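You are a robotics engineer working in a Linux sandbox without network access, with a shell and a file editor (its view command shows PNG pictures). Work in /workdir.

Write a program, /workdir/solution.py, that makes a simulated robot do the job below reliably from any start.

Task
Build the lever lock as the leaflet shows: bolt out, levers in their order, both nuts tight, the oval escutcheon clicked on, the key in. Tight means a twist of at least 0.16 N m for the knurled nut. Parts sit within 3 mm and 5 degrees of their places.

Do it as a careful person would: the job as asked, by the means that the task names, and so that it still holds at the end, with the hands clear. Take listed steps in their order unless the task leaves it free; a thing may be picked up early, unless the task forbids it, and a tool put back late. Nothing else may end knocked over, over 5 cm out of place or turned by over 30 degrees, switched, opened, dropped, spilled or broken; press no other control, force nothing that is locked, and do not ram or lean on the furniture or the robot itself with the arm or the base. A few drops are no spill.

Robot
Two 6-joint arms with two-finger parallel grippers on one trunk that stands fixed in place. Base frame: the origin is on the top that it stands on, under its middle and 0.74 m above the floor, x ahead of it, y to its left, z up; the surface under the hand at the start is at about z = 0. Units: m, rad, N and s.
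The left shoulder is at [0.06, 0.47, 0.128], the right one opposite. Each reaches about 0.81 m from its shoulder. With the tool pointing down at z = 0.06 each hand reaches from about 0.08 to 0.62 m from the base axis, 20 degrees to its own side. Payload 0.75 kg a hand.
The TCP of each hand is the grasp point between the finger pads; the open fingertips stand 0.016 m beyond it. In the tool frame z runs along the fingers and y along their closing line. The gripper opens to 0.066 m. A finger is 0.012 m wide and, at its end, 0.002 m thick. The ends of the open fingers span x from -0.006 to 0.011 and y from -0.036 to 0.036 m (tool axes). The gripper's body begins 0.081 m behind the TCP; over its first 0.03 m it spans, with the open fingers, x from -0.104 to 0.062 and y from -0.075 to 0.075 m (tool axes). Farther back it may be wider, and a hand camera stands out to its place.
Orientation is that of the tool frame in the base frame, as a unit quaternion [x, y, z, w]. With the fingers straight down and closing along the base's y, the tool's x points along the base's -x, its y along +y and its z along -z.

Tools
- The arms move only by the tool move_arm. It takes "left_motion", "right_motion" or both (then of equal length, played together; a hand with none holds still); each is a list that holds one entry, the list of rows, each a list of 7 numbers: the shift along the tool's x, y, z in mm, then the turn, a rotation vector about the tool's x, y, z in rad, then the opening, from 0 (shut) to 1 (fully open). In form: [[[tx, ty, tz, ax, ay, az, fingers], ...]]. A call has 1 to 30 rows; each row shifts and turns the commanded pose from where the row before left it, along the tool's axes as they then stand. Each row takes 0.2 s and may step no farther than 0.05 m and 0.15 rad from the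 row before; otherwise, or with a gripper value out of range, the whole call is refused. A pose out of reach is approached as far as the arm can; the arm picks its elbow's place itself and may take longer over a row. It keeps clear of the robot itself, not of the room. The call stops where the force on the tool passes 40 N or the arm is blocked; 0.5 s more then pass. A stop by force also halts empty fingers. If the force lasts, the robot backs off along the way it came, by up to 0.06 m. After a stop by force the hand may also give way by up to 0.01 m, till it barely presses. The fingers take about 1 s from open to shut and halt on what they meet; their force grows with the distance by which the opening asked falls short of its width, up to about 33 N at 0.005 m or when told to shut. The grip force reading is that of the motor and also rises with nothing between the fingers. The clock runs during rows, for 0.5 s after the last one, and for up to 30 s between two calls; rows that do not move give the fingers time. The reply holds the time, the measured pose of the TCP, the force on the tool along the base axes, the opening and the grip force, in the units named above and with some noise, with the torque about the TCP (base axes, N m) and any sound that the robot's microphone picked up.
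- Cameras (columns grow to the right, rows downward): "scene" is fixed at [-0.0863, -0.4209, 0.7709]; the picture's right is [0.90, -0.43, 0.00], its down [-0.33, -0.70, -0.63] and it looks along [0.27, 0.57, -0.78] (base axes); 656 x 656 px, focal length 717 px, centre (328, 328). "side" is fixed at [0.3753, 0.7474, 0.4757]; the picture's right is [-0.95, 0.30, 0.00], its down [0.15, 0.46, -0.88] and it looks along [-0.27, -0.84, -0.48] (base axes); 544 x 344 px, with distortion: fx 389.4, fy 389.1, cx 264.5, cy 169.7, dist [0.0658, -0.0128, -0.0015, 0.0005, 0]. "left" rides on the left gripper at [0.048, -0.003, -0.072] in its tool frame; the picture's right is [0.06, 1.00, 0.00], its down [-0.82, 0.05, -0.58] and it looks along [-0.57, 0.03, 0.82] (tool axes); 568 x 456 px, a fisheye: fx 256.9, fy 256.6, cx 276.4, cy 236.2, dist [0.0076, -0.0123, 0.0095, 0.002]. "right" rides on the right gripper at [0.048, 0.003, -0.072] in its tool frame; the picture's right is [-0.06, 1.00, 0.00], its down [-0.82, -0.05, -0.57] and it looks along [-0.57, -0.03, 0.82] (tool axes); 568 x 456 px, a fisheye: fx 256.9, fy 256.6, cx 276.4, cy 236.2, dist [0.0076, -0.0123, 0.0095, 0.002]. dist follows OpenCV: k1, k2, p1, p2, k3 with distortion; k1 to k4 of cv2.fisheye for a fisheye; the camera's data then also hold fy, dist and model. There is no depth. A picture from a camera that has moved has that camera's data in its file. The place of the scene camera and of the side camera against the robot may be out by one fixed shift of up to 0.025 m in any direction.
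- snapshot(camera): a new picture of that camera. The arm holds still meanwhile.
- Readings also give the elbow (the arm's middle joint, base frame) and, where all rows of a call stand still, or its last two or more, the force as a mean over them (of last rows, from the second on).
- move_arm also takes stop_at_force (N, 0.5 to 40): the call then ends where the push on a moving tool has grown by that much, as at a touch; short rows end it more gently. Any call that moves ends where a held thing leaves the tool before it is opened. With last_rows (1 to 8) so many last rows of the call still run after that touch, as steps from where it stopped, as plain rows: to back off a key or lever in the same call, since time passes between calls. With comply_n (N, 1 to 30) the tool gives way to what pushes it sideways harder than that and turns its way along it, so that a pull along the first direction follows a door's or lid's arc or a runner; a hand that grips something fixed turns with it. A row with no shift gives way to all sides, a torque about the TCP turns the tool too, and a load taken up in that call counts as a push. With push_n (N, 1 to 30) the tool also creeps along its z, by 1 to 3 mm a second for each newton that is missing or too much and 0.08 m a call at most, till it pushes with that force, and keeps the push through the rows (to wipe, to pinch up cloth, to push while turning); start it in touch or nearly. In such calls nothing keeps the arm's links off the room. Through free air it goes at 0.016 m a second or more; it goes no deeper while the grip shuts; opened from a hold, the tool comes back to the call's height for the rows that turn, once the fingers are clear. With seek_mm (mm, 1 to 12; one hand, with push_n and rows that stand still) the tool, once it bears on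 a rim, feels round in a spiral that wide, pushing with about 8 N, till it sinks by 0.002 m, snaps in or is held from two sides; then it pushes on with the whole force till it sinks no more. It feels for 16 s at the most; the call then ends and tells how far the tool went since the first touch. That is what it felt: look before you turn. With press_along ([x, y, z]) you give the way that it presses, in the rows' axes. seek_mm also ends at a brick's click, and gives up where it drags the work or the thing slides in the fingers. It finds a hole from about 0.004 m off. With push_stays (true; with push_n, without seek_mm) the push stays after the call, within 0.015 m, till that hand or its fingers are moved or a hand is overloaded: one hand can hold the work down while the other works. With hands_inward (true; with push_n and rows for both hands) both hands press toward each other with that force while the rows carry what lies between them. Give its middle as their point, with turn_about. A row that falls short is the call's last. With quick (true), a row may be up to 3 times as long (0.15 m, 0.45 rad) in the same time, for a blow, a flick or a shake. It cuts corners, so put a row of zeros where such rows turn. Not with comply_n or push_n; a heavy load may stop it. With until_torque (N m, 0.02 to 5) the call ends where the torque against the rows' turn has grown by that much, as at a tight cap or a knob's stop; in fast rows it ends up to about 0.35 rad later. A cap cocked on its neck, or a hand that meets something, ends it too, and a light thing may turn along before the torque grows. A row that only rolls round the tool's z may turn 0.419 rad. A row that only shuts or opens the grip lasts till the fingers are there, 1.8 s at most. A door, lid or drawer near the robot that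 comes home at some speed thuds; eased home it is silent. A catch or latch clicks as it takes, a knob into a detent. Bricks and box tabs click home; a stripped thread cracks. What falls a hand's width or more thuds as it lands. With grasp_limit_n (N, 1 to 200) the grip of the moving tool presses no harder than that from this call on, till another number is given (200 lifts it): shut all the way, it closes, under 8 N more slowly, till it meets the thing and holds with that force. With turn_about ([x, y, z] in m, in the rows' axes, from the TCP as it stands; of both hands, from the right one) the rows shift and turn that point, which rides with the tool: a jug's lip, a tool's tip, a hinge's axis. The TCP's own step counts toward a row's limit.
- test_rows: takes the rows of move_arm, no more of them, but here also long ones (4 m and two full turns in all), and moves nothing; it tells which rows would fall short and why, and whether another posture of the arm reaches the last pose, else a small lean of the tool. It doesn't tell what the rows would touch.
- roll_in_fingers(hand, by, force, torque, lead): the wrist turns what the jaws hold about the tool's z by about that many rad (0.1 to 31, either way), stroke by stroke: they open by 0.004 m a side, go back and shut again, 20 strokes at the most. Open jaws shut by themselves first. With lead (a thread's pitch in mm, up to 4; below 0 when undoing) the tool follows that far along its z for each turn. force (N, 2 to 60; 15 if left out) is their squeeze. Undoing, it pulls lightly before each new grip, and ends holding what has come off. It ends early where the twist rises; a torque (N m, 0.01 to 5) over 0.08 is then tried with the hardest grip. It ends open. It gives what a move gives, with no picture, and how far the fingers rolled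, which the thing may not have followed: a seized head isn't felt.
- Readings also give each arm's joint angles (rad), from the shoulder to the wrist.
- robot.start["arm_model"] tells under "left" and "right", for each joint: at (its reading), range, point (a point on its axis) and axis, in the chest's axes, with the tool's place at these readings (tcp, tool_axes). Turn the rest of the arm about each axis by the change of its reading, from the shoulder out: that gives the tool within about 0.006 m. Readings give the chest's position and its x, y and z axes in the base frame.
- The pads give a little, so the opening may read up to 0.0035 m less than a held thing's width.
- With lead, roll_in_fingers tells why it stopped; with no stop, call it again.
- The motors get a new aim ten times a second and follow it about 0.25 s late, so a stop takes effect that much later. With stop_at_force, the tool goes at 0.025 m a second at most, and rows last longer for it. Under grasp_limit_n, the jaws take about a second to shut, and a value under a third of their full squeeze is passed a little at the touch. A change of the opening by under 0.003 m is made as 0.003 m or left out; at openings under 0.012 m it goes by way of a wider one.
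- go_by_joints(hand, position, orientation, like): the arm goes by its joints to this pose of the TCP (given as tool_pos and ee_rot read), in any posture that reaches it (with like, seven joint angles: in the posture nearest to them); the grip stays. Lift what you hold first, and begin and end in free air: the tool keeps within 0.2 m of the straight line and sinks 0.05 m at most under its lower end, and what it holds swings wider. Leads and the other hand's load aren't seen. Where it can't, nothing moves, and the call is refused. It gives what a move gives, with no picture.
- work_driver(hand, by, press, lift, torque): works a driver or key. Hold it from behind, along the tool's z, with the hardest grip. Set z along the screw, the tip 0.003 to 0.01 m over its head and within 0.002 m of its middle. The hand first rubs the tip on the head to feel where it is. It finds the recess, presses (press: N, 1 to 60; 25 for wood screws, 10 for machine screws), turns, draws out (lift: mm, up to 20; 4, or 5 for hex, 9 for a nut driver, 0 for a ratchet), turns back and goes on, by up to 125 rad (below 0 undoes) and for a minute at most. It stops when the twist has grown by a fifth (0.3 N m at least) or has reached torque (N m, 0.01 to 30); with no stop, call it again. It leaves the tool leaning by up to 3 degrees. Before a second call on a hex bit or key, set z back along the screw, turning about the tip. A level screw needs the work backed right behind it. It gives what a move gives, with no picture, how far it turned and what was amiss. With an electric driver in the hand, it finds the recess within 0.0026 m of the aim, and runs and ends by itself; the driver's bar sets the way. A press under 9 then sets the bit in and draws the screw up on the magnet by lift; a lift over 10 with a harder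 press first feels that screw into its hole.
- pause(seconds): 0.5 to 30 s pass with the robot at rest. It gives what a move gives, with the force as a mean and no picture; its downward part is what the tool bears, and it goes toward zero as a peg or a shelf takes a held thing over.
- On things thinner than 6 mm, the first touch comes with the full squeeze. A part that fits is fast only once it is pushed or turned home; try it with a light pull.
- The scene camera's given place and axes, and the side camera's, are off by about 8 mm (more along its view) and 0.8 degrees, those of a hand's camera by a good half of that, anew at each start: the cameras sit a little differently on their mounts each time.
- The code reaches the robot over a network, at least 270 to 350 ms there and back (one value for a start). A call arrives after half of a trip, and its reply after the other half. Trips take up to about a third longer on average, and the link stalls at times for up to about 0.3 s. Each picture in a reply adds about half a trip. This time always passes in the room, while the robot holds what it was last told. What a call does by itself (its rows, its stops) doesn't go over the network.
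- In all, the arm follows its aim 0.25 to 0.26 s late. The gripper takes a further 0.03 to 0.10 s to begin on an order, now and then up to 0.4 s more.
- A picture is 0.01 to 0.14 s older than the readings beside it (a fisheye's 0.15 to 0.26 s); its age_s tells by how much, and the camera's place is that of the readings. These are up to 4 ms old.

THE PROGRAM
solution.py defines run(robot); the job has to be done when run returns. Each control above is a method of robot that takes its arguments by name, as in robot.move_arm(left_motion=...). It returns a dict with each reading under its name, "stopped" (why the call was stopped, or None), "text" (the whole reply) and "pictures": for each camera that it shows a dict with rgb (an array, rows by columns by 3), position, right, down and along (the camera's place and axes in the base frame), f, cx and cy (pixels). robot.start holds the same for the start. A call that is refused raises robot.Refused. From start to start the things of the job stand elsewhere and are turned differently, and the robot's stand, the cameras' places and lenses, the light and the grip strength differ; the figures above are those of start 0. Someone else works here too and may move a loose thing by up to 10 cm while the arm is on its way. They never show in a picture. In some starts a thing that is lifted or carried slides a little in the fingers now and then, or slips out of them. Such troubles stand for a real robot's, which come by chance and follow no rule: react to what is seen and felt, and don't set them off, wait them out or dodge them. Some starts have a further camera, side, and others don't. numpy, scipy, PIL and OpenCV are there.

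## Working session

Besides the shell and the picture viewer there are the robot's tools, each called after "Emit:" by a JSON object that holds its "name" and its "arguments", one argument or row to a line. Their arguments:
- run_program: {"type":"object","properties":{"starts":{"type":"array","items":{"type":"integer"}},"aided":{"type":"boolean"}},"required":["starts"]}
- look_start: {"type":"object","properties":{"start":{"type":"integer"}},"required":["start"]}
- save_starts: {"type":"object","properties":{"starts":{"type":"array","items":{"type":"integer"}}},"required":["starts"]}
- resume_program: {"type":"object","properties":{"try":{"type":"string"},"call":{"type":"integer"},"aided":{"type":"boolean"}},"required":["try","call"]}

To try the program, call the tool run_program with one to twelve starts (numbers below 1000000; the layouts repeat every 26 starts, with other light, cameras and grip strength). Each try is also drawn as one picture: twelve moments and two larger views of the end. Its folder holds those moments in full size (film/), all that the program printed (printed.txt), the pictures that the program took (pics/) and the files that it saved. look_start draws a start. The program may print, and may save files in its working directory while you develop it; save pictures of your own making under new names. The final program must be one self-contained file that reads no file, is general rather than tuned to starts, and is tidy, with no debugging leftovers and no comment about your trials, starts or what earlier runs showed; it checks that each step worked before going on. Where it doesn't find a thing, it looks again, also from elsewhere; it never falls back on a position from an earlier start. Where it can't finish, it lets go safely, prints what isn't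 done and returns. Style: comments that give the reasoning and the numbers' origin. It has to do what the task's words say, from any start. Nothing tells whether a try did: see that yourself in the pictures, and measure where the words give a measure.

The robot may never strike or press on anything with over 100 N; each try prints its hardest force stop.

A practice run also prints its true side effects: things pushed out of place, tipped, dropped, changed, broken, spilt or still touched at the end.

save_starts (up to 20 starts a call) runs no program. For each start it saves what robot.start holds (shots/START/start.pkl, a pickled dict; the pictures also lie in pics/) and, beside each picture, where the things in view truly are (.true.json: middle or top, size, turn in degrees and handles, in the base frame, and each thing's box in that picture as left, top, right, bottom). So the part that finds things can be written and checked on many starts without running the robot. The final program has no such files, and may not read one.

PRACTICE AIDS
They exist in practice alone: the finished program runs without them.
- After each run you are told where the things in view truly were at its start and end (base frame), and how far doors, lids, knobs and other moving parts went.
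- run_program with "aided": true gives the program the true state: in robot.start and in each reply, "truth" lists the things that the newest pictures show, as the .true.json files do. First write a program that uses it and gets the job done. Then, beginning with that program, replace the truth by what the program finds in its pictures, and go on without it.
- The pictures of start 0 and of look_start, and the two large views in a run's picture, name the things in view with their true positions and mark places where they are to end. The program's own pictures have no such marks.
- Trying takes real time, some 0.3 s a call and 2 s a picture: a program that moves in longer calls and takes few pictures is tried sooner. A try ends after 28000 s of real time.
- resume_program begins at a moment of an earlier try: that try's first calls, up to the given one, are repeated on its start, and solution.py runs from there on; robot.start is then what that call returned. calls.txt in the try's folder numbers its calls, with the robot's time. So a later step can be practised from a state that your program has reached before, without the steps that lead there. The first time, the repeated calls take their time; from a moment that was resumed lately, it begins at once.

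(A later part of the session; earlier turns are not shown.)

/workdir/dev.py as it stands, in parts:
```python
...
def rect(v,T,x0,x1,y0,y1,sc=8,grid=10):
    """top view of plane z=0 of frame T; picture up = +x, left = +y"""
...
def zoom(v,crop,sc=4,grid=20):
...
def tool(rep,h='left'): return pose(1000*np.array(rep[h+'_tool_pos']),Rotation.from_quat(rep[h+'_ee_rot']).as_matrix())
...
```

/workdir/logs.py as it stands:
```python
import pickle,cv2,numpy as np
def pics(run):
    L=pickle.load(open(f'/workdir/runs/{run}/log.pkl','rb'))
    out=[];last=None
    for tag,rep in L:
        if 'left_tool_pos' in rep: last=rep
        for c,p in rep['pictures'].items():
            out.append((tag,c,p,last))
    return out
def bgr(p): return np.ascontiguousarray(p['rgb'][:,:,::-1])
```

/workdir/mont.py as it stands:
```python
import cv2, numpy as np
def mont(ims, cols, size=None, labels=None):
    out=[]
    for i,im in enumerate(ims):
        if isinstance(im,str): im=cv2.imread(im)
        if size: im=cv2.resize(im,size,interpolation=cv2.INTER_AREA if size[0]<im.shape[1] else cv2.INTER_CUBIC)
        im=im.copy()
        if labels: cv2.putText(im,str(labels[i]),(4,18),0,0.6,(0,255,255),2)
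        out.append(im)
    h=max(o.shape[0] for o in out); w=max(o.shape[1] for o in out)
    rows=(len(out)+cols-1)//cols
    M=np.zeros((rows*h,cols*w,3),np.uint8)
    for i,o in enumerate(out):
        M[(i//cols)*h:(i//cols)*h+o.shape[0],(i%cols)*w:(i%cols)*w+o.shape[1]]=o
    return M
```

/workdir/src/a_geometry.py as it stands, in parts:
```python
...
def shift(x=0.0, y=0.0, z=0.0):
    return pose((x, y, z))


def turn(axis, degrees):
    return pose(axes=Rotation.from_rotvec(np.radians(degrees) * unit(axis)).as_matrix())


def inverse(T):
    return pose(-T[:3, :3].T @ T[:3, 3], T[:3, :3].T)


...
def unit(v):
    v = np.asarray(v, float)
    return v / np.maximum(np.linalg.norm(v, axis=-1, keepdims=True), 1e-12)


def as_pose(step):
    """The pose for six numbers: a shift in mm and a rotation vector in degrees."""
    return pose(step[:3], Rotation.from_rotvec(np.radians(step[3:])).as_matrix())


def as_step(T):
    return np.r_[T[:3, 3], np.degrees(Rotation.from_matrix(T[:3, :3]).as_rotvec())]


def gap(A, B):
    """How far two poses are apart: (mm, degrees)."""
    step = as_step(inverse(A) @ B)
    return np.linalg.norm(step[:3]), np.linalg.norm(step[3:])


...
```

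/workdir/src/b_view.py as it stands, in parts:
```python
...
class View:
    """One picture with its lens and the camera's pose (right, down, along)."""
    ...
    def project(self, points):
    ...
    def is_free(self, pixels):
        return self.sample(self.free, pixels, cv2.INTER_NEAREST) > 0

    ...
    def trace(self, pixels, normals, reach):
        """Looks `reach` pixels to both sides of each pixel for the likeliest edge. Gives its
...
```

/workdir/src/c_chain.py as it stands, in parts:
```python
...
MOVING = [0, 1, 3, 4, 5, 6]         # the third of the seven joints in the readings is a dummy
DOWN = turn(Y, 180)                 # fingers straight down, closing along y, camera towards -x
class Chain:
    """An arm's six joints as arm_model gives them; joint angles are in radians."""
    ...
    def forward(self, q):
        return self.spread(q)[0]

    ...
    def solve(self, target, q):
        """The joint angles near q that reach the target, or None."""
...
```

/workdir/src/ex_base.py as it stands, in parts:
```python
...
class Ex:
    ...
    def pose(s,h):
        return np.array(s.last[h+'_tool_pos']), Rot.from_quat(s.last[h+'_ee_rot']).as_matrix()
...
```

View /workdir/v/a.png

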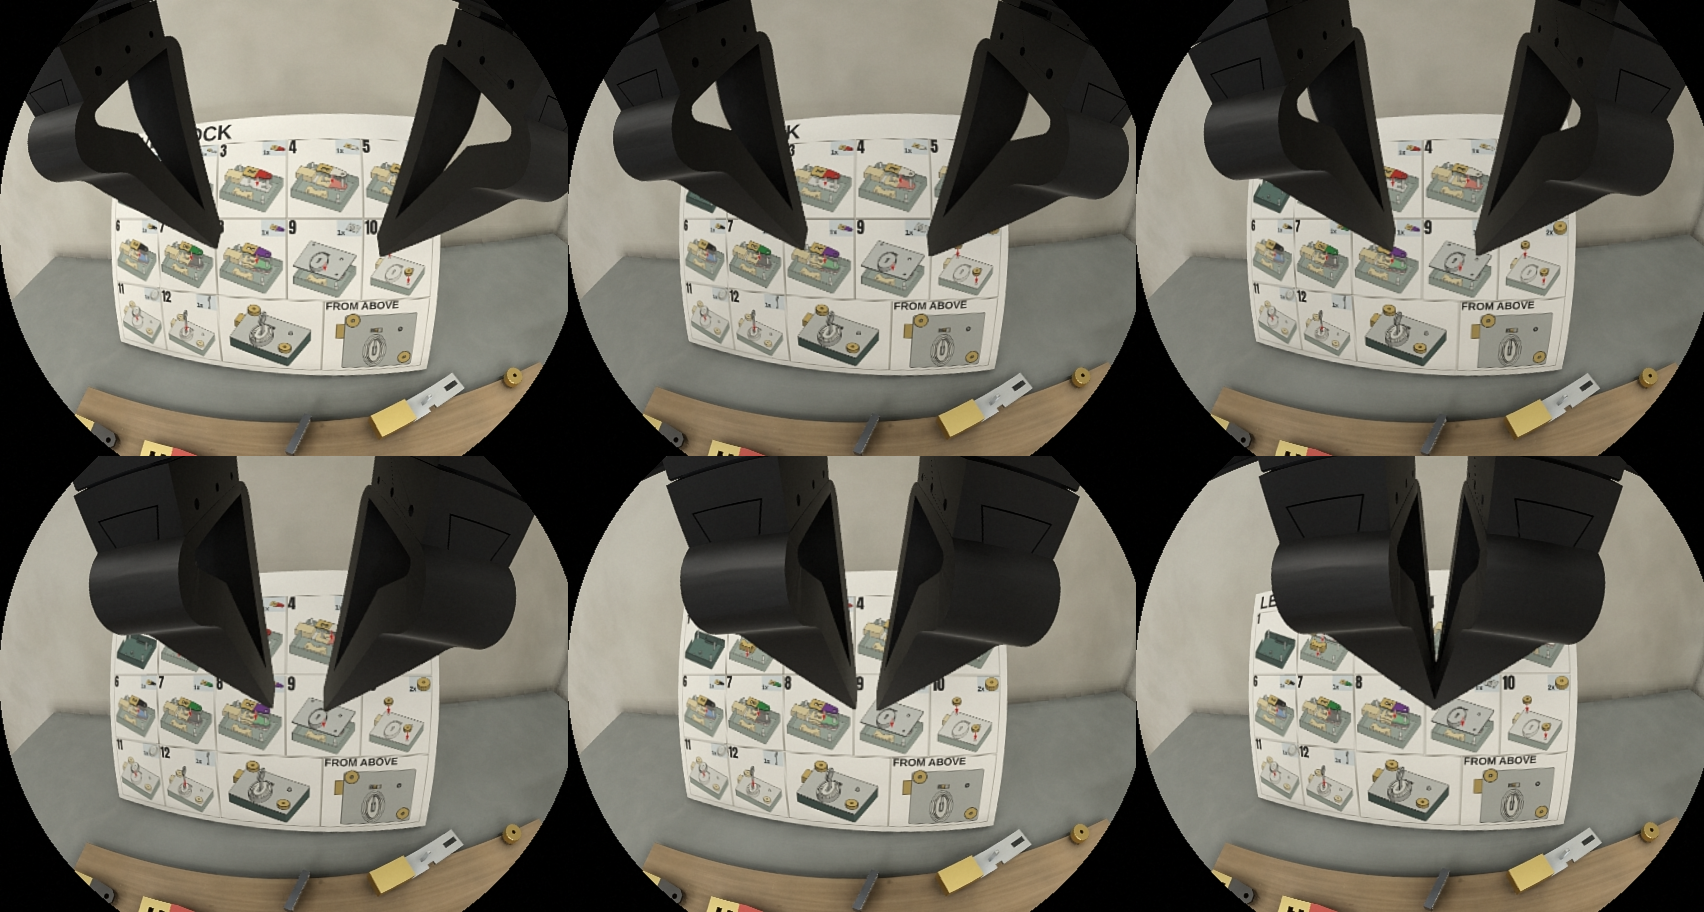

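```bash
cd /workdir; cat > t.py <<'E'
from dev import *
P=pics('006_start13')
ims=[]
for i in range(25,31):
    im=bgr(P[i][2]).astype(float); im=(255*(im/255)**0.55).astype(np.uint8)
    im=cv2.rotate(im,cv2.ROTATE_180)
    ims.append(im)
cv2.imwrite('v/a.png',mont(ims,3))
v=View(P[13][2]); v.rgb=255*(v.rgb/255)**0.55
cv2.imwrite('v/b.png',zoom(v,(284,180,568,456),4,20))
E
python3 t.py
```

```text
(no output)
```

View /workdir/v/a.png

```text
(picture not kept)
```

View /workdir/v/b.png

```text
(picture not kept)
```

```bash
cd /workdir; cat > t.py <<'E'
from dev import *
P=pics('006_start13')
ims=[]
for i in (13,15,19,21):
    tag,c,p,last=P[i]
    v=View(p); v.pose=inverse(tool(last,c))@v.pose; v.rgb=255*(v.rgb/255)**0.55
    o=last[c+'_opening']*1000
    print(c,o,as_step(v.pose),p.get('age_s'))
    for s in (1,-1):
        # plane frame: x-> -z tool (up), y-> x tool
        T=pose((0,s*o/2,0),np.array([[0,0,-1],[1,0,0],[0,-1,0]]).T)
        ims.append(rect(v,T,-25,85,-35,45,5))
cv2.imwrite('v/a.png',mont(ims,4))
print([P[i][3][P[i][1]+'_opening'] for i in range(13,25)])
E
python3 t.py
```

```text
left 66.0 [ 48.7   -2.77 -71.63 -28.04 -26.41  83.55] 0.187
left 33.0 [ 48.56  -2.66 -71.72 -27.99 -26.47  83.64] 0.212
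right 66.0 [ 46.93   3.01 -70.34 -26.86 -28.67  90.24] 0.211
right 33.0 [ 46.55   2.8  -70.34 -26.79 -28.51  90.16] 0.229
[0.066, 0.05, 0.033, 0.0201, 0.008, 0.0, 0.066, 0.05, 0.033, 0.0201, 0.008, 0.0]
```

View /workdir/v/a.png

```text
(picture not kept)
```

```bash
cd /workdir; cat > m_finger.py <<'E'
from dev import *
import types
from scipy.optimize import least_squares
QF=dict(x0=-3.5,x1=7.,xb=-17.5,xa=16.,toe=0.01,t0=2.,ta=10.,tb=13.,cx=19.,cz=-53.,cr=8.,y0=0.,wx=-1.,wz=-3.,w1=-10.5,wt=-57.,bx=-10.,h1=-5.,hz=-62.,hs=10.)
def seg(a,b,n,lo=0.05,hi=0.95):
    a,b=np.array(a,float),np.array(b,float); s=np.linspace(lo,hi,n)[:,None]
    return a+(b-a)*s,np.tile(unit(b-a),(n,1))
def flines(q):
    q=types.SimpleNamespace(**q); yi=lambda z:q.y0+q.toe*(16-z)
    L={}
    L['tip']=seg((q.x0,yi(16),16),(q.x1,yi(16),16),8,.15,.85)
    L['back']=seg((q.x0,yi(16),16),(q.xb,yi(-50),-50),40)
    L['outer']=seg((q.x1,yi(16)+q.t0,16),(q.xa,yi(-32)+q.ta,-32),40)
    L['inner']=seg((q.x1,yi(16),16),(q.xa,yi(-32),-32),20,.3,.95)
    a=np.radians(np.linspace(-20,50,16))
    L['bulge']=(np.c_[q.cx+q.cr*np.cos(a),np.full(16,yi(-53)+q.tb),q.cz+q.cr*np.sin(a)],np.c_[-np.sin(a),0*a,np.cos(a)])
    L['bulgei']=(np.c_[q.cx+q.cr*np.cos(a),np.full(16,yi(-53)),q.cz+q.cr*np.sin(a)],np.c_[-np.sin(a),0*a,np.cos(a)])
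    L['wtop']=seg((q.w1,yi(q.wt),q.wt),(16,yi(q.wt),q.wt),16,.1,.95)
    L['wback']=seg((q.wx,yi(q.wz),q.wz),(q.w1,yi(q.wt),q.wt),16,.1,.95)
    L['base']=seg((q.bx,yi(-62),-62),(q.bx,yi(-68),-68),5)
    return L
def place(P,s,o): return P*(1,s,1)+(0,s*o/2,0)
if __name__=='__main__':
    P=pics('006_start13'); obs=[]; M={}
    for i in (13,14,15,16,19,20,21,22):
        tag,c,p,last=P[i]; v=View(p); v.smoothed=255*(v.smoothed/255)**0.6
        M.setdefault(c,inverse(tool(last,c))@v.pose); obs.append((c,v,last[c+'_opening']*1000))
    M['left']=shift(0,3.3,0)@M['left']; M['right']=shift(0,-2.6,0)@M['right']; M0=dict(M)
    q=dict(QF); keys=[k for k in q if k not in('h1','hz','hs')]
    for rnd,reach in enumerate((14,12,10,8,6,5,4,3,3,2,2,1.5)):
        tr=[]
        for c,v,o in obs:
            v.pose=M[c]
            for s in (1,-1):
                for k,(p,t) in flines(q).items():
                    if rnd<4 and k not in('tip','back','outer','bulge'): continue
                    if o<40 and k in('inner','wback','bulgei','wtop'): continue
                    px=v.project(place(p,s,o)); al=unit(v.project(place(p+0.1*t,s,o))-px); n=al[:,::-1]*(1,-1)
                    off,f,sg=v.trace(px,n,reach); tr.append((c,v,o,s,k,n,(px*n).sum(1)+off,f*v.is_free(px)))
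        def res(x):
            qq=dict(q); qq.update(zip(keys,x[12:])); L=flines(qq); r=[]
            for c,v,o,s,k,n,aim,f in tr:
                v.pose=M[c]@as_pose(x[:6] if c=='left' else x[6:12])
                r.append(f*((v.project(place(L[k][0],s,o))*n).sum(1)-aim))
            for j,c in enumerate(('left','right')):
                r.append(as_step(inverse(M0[c])@M[c]@as_pose(x[6*j:6*j+6]))/np.r_[4,4,4,.4,.4,.4])
            r.append([(qq[k]-QF[k])/(0.02 if k=='toe' else 2)/(0.1 if rnd<3 else 1) for k in keys])
            r.append([(qq['x0']+qq['x1']-3.5)*10])
            return np.concatenate(r)
        sol=least_squares(res,np.r_[np.zeros(12),[q[k] for k in keys]],loss='cauchy',f_scale=0.3*reach,max_nfev=12)
        q.update(zip(keys,sol.x[12:])); M['left']=M['left']@as_pose(sol.x[:6]); M['right']=M['right']@as_pose(sol.x[6:12])
        print(reach,np.median(np.abs(sol.fun)).round(3))
    print({k:round(float(x),3) for k,x in q.items()})
    for c in M: print(c,as_step(M[c]),as_step(inverse(M0[c])@M[c]))
    pickle.dump((q,M),open('finger.pkl','wb'))
    ims=[]
    for c,v,o in obs[0:8:2]:
        v.pose=M[c]; im=cv2.resize((255*(v.rgb[150:]/255)**.55).astype(np.uint8)[:,:,::-1],None,fx=1.6,fy=1.6)
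        for s in (1,-1):
            for k,(p,t) in flines(q).items():
                for u in v.project(place(p,s,o)): cv2.circle(im,tuple(int(4*x) for x in ((u-(0,150)+.5)*1.6-.5)),5,(0,0,255),-1,cv2.LINE_AA,2)
        ims.append(im)
    cv2.imwrite('v/a.png',mont(ims,2))
E
time python3 m_finger.py
```

```text
14 0.858
12 0.182
10 0.121
8 0.117
6 0.169
5 0.158
4 0.141
3 0.132
3 0.133
2 0.128
2 0.126
1.5 0.124
{'x0': -3.203, 'x1': 6.703, 'xb': -26.519, 'xa': 16.439, 'toe': 0.101, 't0': 1.548, 'ta': 18.458, 'tb': 18.847, 'cx': 14.923, 'cz': -49.701, 'cr': 11.223, 'y0': -0.039, 'wx': 0.07, 'wz': -3.163, 'w1': -18.571, 'wt': -55.535, 'bx': -12.438, 'h1': -5.0, 'hz': -62.0, 'hs': 10.0}
left [ 53.45  -0.81 -73.36 -28.58 -26.18  83.77] [-1.05 -2.95 -4.19 -0.19  0.38  0.39]
right [ 45.85  -0.3  -69.03 -27.32 -28.72  90.04] [-0.64  0.16  1.71 -0.33  0.3  -0.05]
real	0m18.808s
user	0m20.912s
sys	0m0.225s
```

View /workdir/v/a.png

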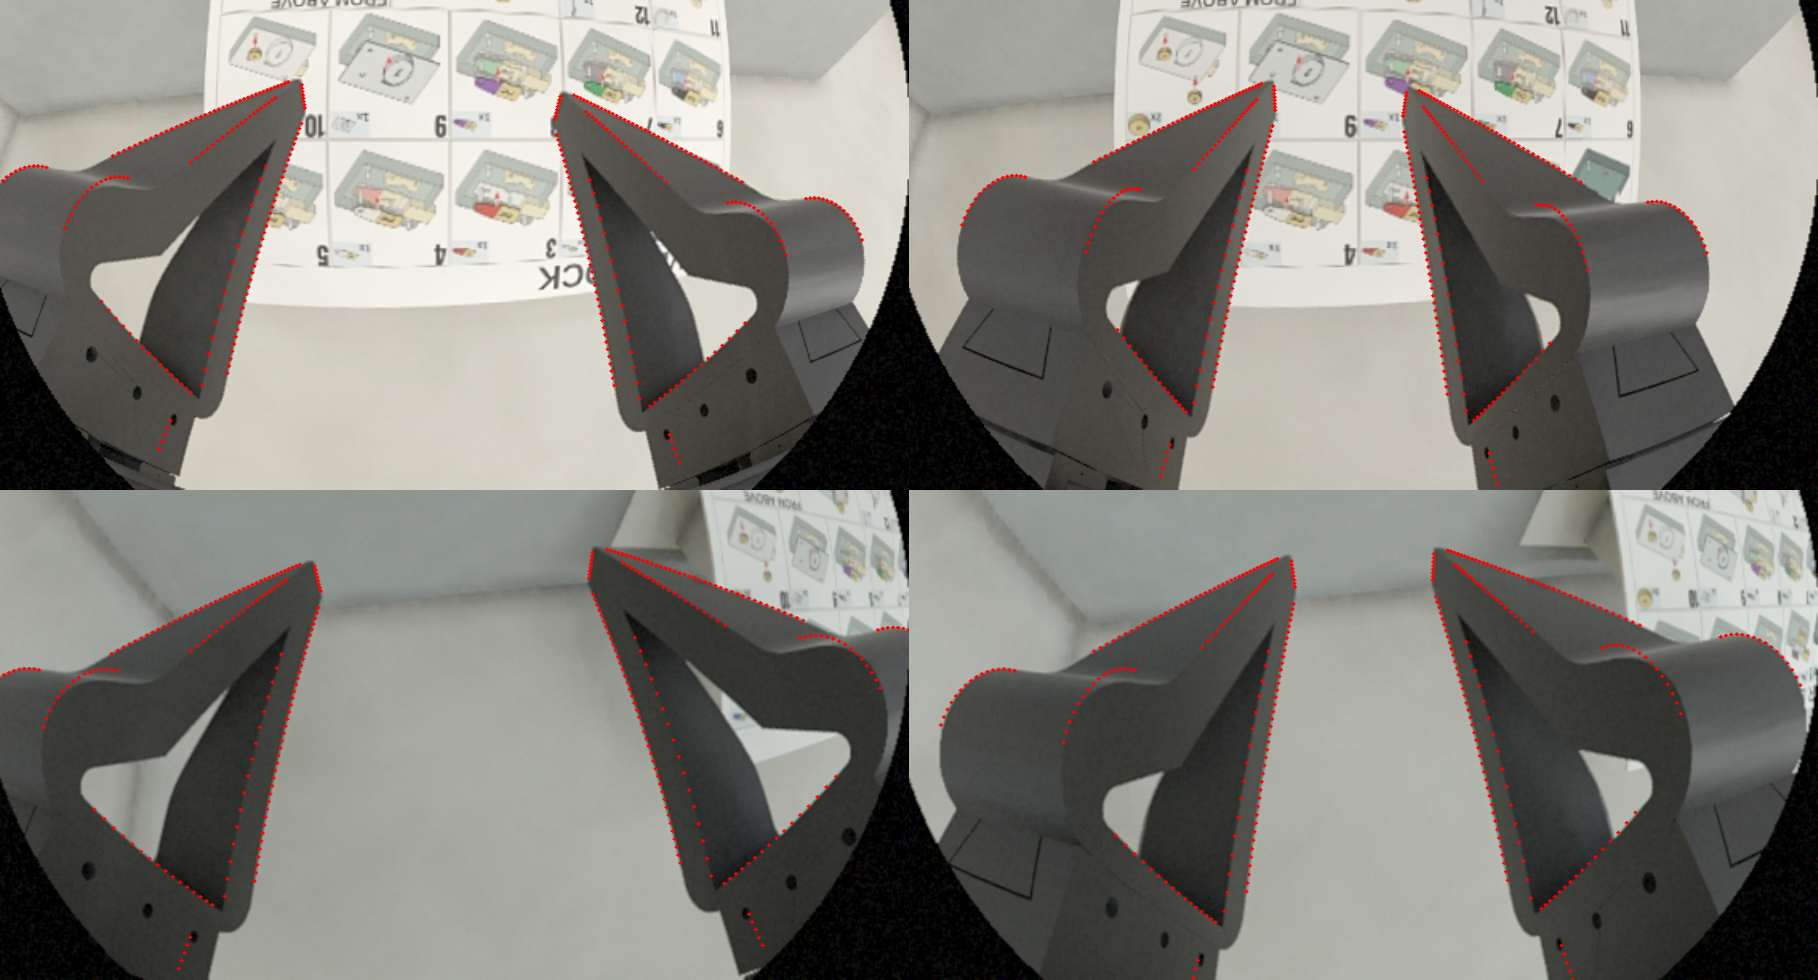

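```bash
cd /workdir; cat > t.py <<'E'
from dev import *
P=pics('006_start13'); q,M=pickle.load(open('finger.pkl','rb'))
ims=[]
for i in (13,15,19,21):
    tag,c,p,last=P[i]
    v=View(p); v.pose=M[c]; v.rgb=255*(v.rgb/255)**0.55
    o=last[c+'_opening']*1000
    for s in (1,-1):
        T=pose((0,s*(o/2+16*q['toe']),0),np.array([[0,s*q['toe'],-1],[1,0,0],[0,-1,0]]).T)
        ims.append(rect(v,T,-25,85,-35,45,5))
cv2.imwrite('v/a.png',mont(ims,4))
E
python3 t.py
```

```text
(no output)
```

View /workdir/v/a.png

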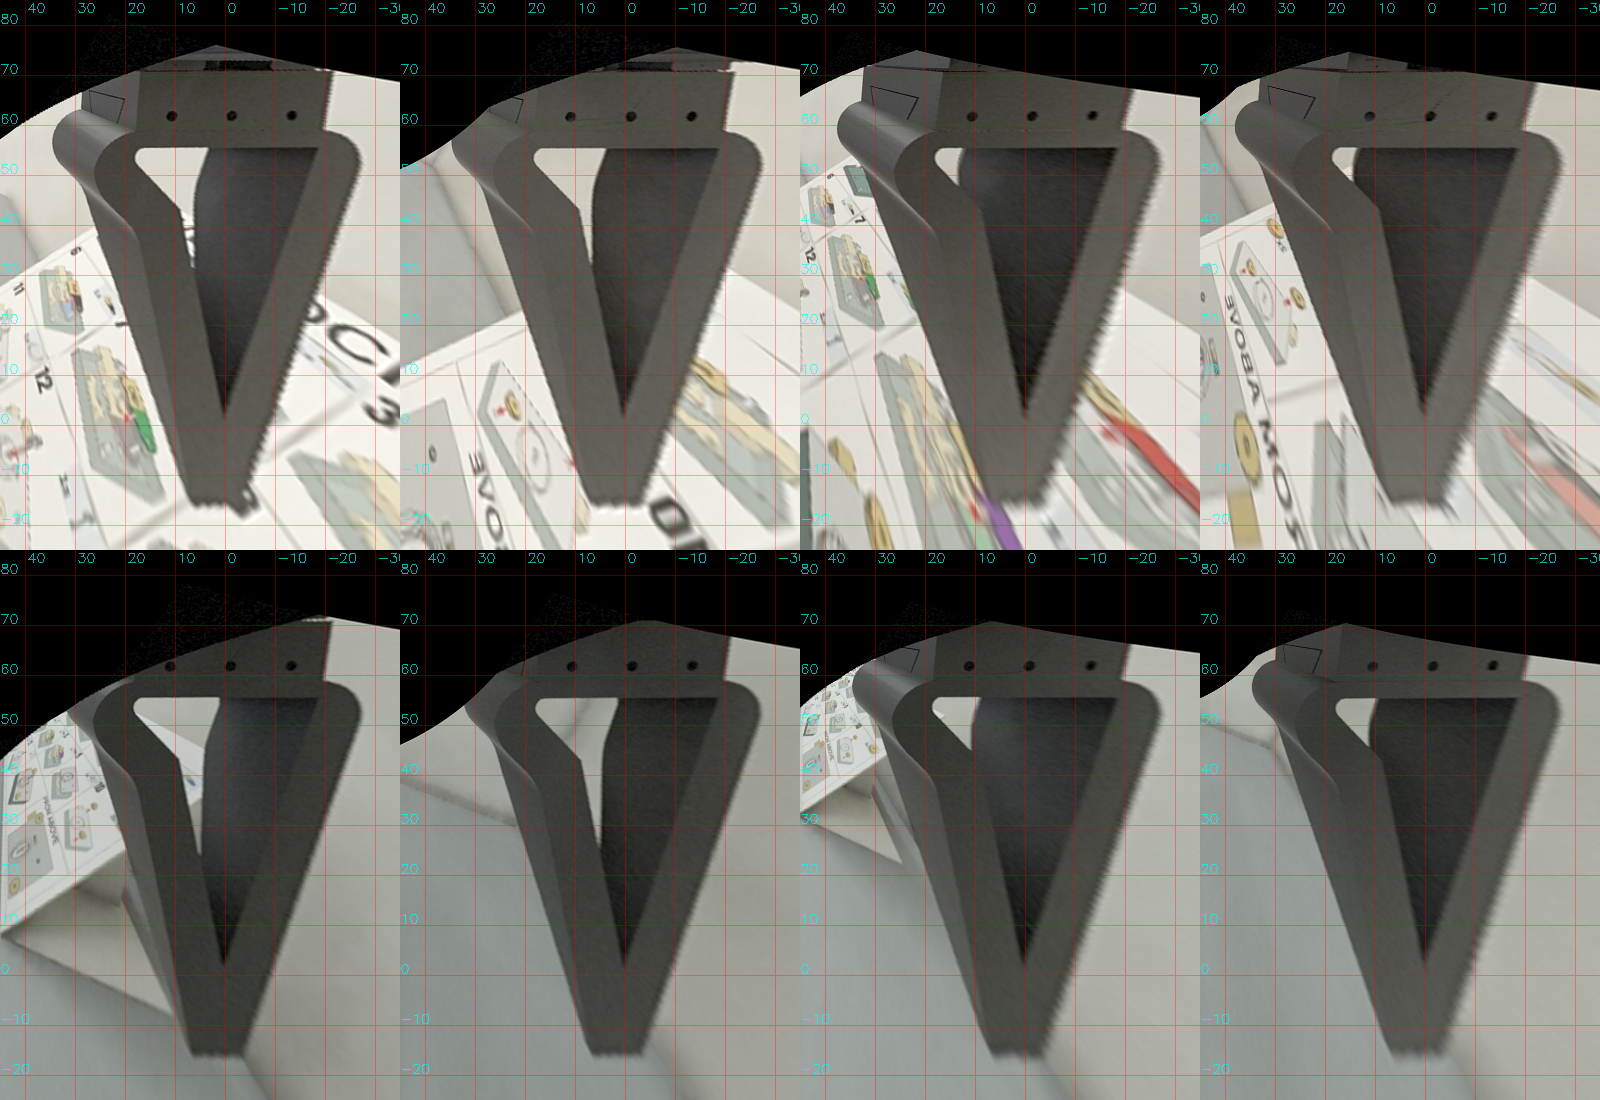

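```bash
cd /workdir; cat > src/ex4.py <<'E'
import pickle
class J:
    def __init__(s,robot,h):
        s.r=robot; s.h=h; s.c=Chain(robot.start,h); s.log=[]; s.open=1.0; s.last=robot.start
        s.q=np.array(robot.start[h+'_joint angles'])[MOVING]; s.aim=s.tool()
    def tool(s): return pose(1000*np.array(s.last[s.h+'_tool_pos']),Rotation.from_quat(s.last[s.h+'_ee_rot']).as_matrix())
    def rec(s,rep,tag):
        if 'left_tool_pos' in rep: s.last=rep
        rep['cmd']=s.q.copy(); s.log.append((tag,rep))
        if rep['stopped']: print(tag,rep['stopped'])
        return rep
    def path(s,Ts,tag='',**k):
        rows=[]
        for T in Ts:
            d=as_step(inverse(s.aim)@T); rows.append([*map(float,d[:3]),*map(float,np.radians(d[3:])),s.open]); s.aim=T; s.q=s.c.solve(T,s.q)
        for i in range(0,len(rows),30): rep=s.rec(s.r.move_arm(**{s.h+'_motion':[rows[i:i+30]]},**k),tag)
        return rep
    def line(s,T,tag=''):
        mm,deg=gap(s.aim,T); n=int(max(1,np.ceil(mm/30),np.ceil(deg/8))); A=s.aim; rv=as_step(inverse(A)@T)[3:]
        return s.path([pose(A[:3,3]+(T[:3,3]-A[:3,3])*(i+1)/n,(A@as_pose(np.r_[0,0,0,rv*(i+1)/n]))[:3,:3]) for i in range(n)],tag)
    def joints(s,qs,tag=''): return s.path([s.c.forward(q) for q in qs],tag)
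    def absolute(s,T,tag=''):
        s.q=s.c.solve(T,s.q); s.aim=T
        return s.rec(s.r.go_by_joints(hand=s.h,position=[float(v) for v in T[:3,3]/1000],orientation=[float(v) for v in Rotation.from_matrix(T[:3,:3]).as_quat()]),tag)
    def snap(s,tag=''): return s.rec(s.r.snapshot(camera=s.h),tag)
def run(robot):
    a=J(robot,'left'); b=J(robot,'right')
    b.line(shift(220,-280,200)@DOWN)
    C=[1000*np.array(t['centre']) for t in robot.start['truth'] if t['name']=='lever lock case'][0]
    a.line(shift(C[0]+22,C[1]+20,150)@DOWN,'first')
    a.line(shift(C[0]+22,C[1]+20,150)@turn(Z,90)@DOWN,'first')
    T=shift(C[0]+22,C[1]+20,105)@turn(Z,90)@DOWN
    r=a.absolute(T,'abs'); print(r['text'][:300]); a.snap('abs')
    q0=a.q.copy(); A=np.array([.035,.022,.026,.1,.05,.1]); ph=np.array([0,.1,.5,.3,.8,.6])
    tri=lambda t: 4*np.abs((t%1)-.5)-1
    for i in range(72):
        a.joints([q0+A*tri(i/48+ph)],'tri')
        if i%2==0: a.snap('tri')
    for k,sg in enumerate((1,-1,1)):
        a.joints([q0+sg*A*(1,1,-1,1,1,1)],'away')
        a.joints([q0],'back')
        amp=A*0.7
        a.joints([q0+amp*(1-j/12)*(-1)**j*sg for j in range(13)] if k<2 else [q0+amp*(1-j//2/12)*(-1)**(j//2) for j in range(25)],'dither'); a.snap('dither')
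        a.rec(robot.pause(seconds=10),'pause')
    for yaw in (45,0,-45,-90,-135,-180,-90,0):
        a.line(shift(C[0],C[1],115)@turn(Z,yaw)@DOWN,'yaw'); a.snap('yaw')
    for dx,dy,z,yaw,pitch in ((-60,0,130,0,20),(-60,60,160,45,-20),(0,130,140,90,0),(-70,200,150,90,-10),(50,200,180,90,10),(60,0,200,0,0),(0,-60,150,0,0),(0,-90,130,-90,-20),(0,40,200,-90,30),(0,0,250,0,25),(0,0,100,90,0)):
        a.line(shift(C[0]+dx,C[1]+dy,z)@turn(Z,yaw)@turn(Y,pitch)@DOWN,'tour'); a.snap('tour')
    pickle.dump(a.log,open('log.pkl','wb'))
E
cat src/a_geometry.py src/c_chain.py src/ex4.py > solution.py
```

```text
(no output)
```

Emit:
{"name": "run_program", "arguments": {
  "starts": [0],
  "aided": true
}}

```text
start 0: the program crashed; ended at 106 s after 116 calls; force stops 0; side effects: none; picture: runs/007_start0/film.png
truly, at the start (base frame, m): lock bolt middle [0.361, -0.003, 0.019], turned 99.0 degrees; red-tipped lever middle [0.278, 0.226, 0.023], turned -90.0 degrees; white-tipped lever middle [0.131, 0.226, 0.023], turned -90.0 degrees; blue-tipped lever middle [0.204, 0.331, 0.023], turned -90.0 degrees; black-tipped lever middle [0.277, 0.331, 0.023], turned -90.0 degrees; green-tipped lever middle [0.13, 0.331, 0.023], turned -90.0 degrees; purple-tipped lever middle [0.203, 0.226, 0.023], turned -90.0 degrees; spring comb middle [0.333, 0.146, 0.022], turned -177.0 degrees; ward block middle [0.086, 0.117, 0.02], turned -167.0 degrees; lock cap middle [0.206, -0.07, 0.019], turned -90.0 degrees; six-lever key middle [0.133, -0.17, 0.054], turned -90.0 degrees; knurled nut middle [0.237, -0.252, 0.007], turned 69.0 degrees; knurled nut middle [0.21, -0.272, 0.007], turned 146.0 degrees; oval escutcheon middle [0.105, -0.055, 0.024], turned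 0.0 degrees; lock leaflet middle [0.508, 0.077, 0.133], turned -87.0 degrees; lever lock case middle [0.211, 0.08, 0.03], turned -90.0 degrees
truly, at the end (base frame, m): lock bolt middle [0.361, -0.003, 0.019], turned 99.0 degrees; red-tipped lever middle [0.278, 0.226, 0.023], turned -90.0 degrees; white-tipped lever middle [0.131, 0.226, 0.023], turned -90.0 degrees; blue-tipped lever middle [0.204, 0.331, 0.023], turned -90.0 degrees; black-tipped lever middle [0.277, 0.331, 0.023], turned -90.0 degrees; green-tipped lever middle [0.13, 0.331, 0.023], turned -90.0 degrees; purple-tipped lever middle [0.203, 0.226, 0.023], turned -90.0 degrees; spring comb middle [0.333, 0.146, 0.022], turned -177.0 degrees; ward block middle [0.086, 0.117, 0.02], turned -167.0 degrees; lock cap middle [0.206, -0.07, 0.019], turned -90.0 degrees; six-lever key middle [0.133, -0.17, 0.054], turned -90.0 degrees; knurled nut middle [0.237, -0.252, 0.007], turned 69.0 degrees; knurled nut middle [0.21, -0.272, 0.007], turned 146.0 degrees; oval escutcheon middle [0.105, -0.055, 0.024], turned 0.0 degrees; lever lock case middle [0.211, 0.08, 0.03], turned -90.0 degrees; lock kit board middle [0.205, 0.08, 0.019], turned -90.0 degrees
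time_s: 8.8
left_tool_pos: [0.2343, 0.1014, 0.1027]
left_ee_rot: [0.708, -0.707, -0.005, -0.004]
left_wrist_force: [1.3, -1.0, 1.0]
left_torque: [0.03, -0.02, -0.01]
left_opening: 0.066
left_finger_force: 0.1
left_joint angles: [1.131, 0.236, 0.0, 1.686, -0.003, 1.23, 2.704]
left_elbow: [0.115, 0.35
Traceback (most recent call last):
  File "solution.py", line 289, in run
    a.joints([q0+amp*(1-j/12)*(-1)**j*sg for j in range(13)] if k<2 else [q0+amp*(1-j//2/12)*(-1)**(j//2) for j in range(25)],'dither'); a.snap('dither')
    ~~~~~~~~^^^^^^^^^^^^^^^^^^^^^^^^^^^^^^^^^^^^^^^^^^^^^^^^^^^^^^^^^^^^^^^^^^^^^^^^^^^^^^^^^^^^^^^^^^^^^^^^^^^^^^^^^^^^^^^^^^^^^^^^^^^
  File "solution.py", line 267, in joints
    def joints(s,qs,tag=''): return s.path([s.c.forward(q) for q in qs],tag)
                                    ~~~~~~^^^^^^^^^^^^^^^^^^^^^^^^^^^^^^^^^^
  File "solution.py", line 262, in path
    for i in range(0,len(rows),30): rep=s.rec(s.r.move_arm(**{s.h+'_motion':[rows[i:i+30]]},**k),tag)
                                              ~~~~~~~~~~~~^^^^^^^^^^^^^^^^^^^^^^^^^^^^^^^^^^^^^^
Refused: row 2 steps farther than a row can; nothing moved
```

```bash
cd /workdir; python3 - <<'E'
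s=open('src/ex4.py').read()
s=s.replace("amp=A*0.7","amp=np.array([.025,.016,.018,.04,.03,.04])")
s=s.replace("def run(robot):\n    a=J(robot,'left'); b=J(robot,'right')","def run(robot):\n    a=J(robot,'left'); b=J(robot,'right')\n    try: work(robot,a,b)\n    finally: pickle.dump(a.log,open('log.pkl','wb'))\ndef work(robot,a,b):")
s=s.replace("a.joints([q0+sg*A*(1,1,-1,1,1,1)],'away')","a.line(a.c.forward(q0+sg*A*(1,1,-1,1,1,1)),'away')").replace("a.joints([q0],'back')","a.line(a.c.forward(q0),'back')").replace("print(r['text'][:300]); ","")
open('src/ex4.py','w').write(s)
E
cat src/a_geometry.py src/c_chain.py src/ex4.py > solution.py
```

```text
(no output)
```

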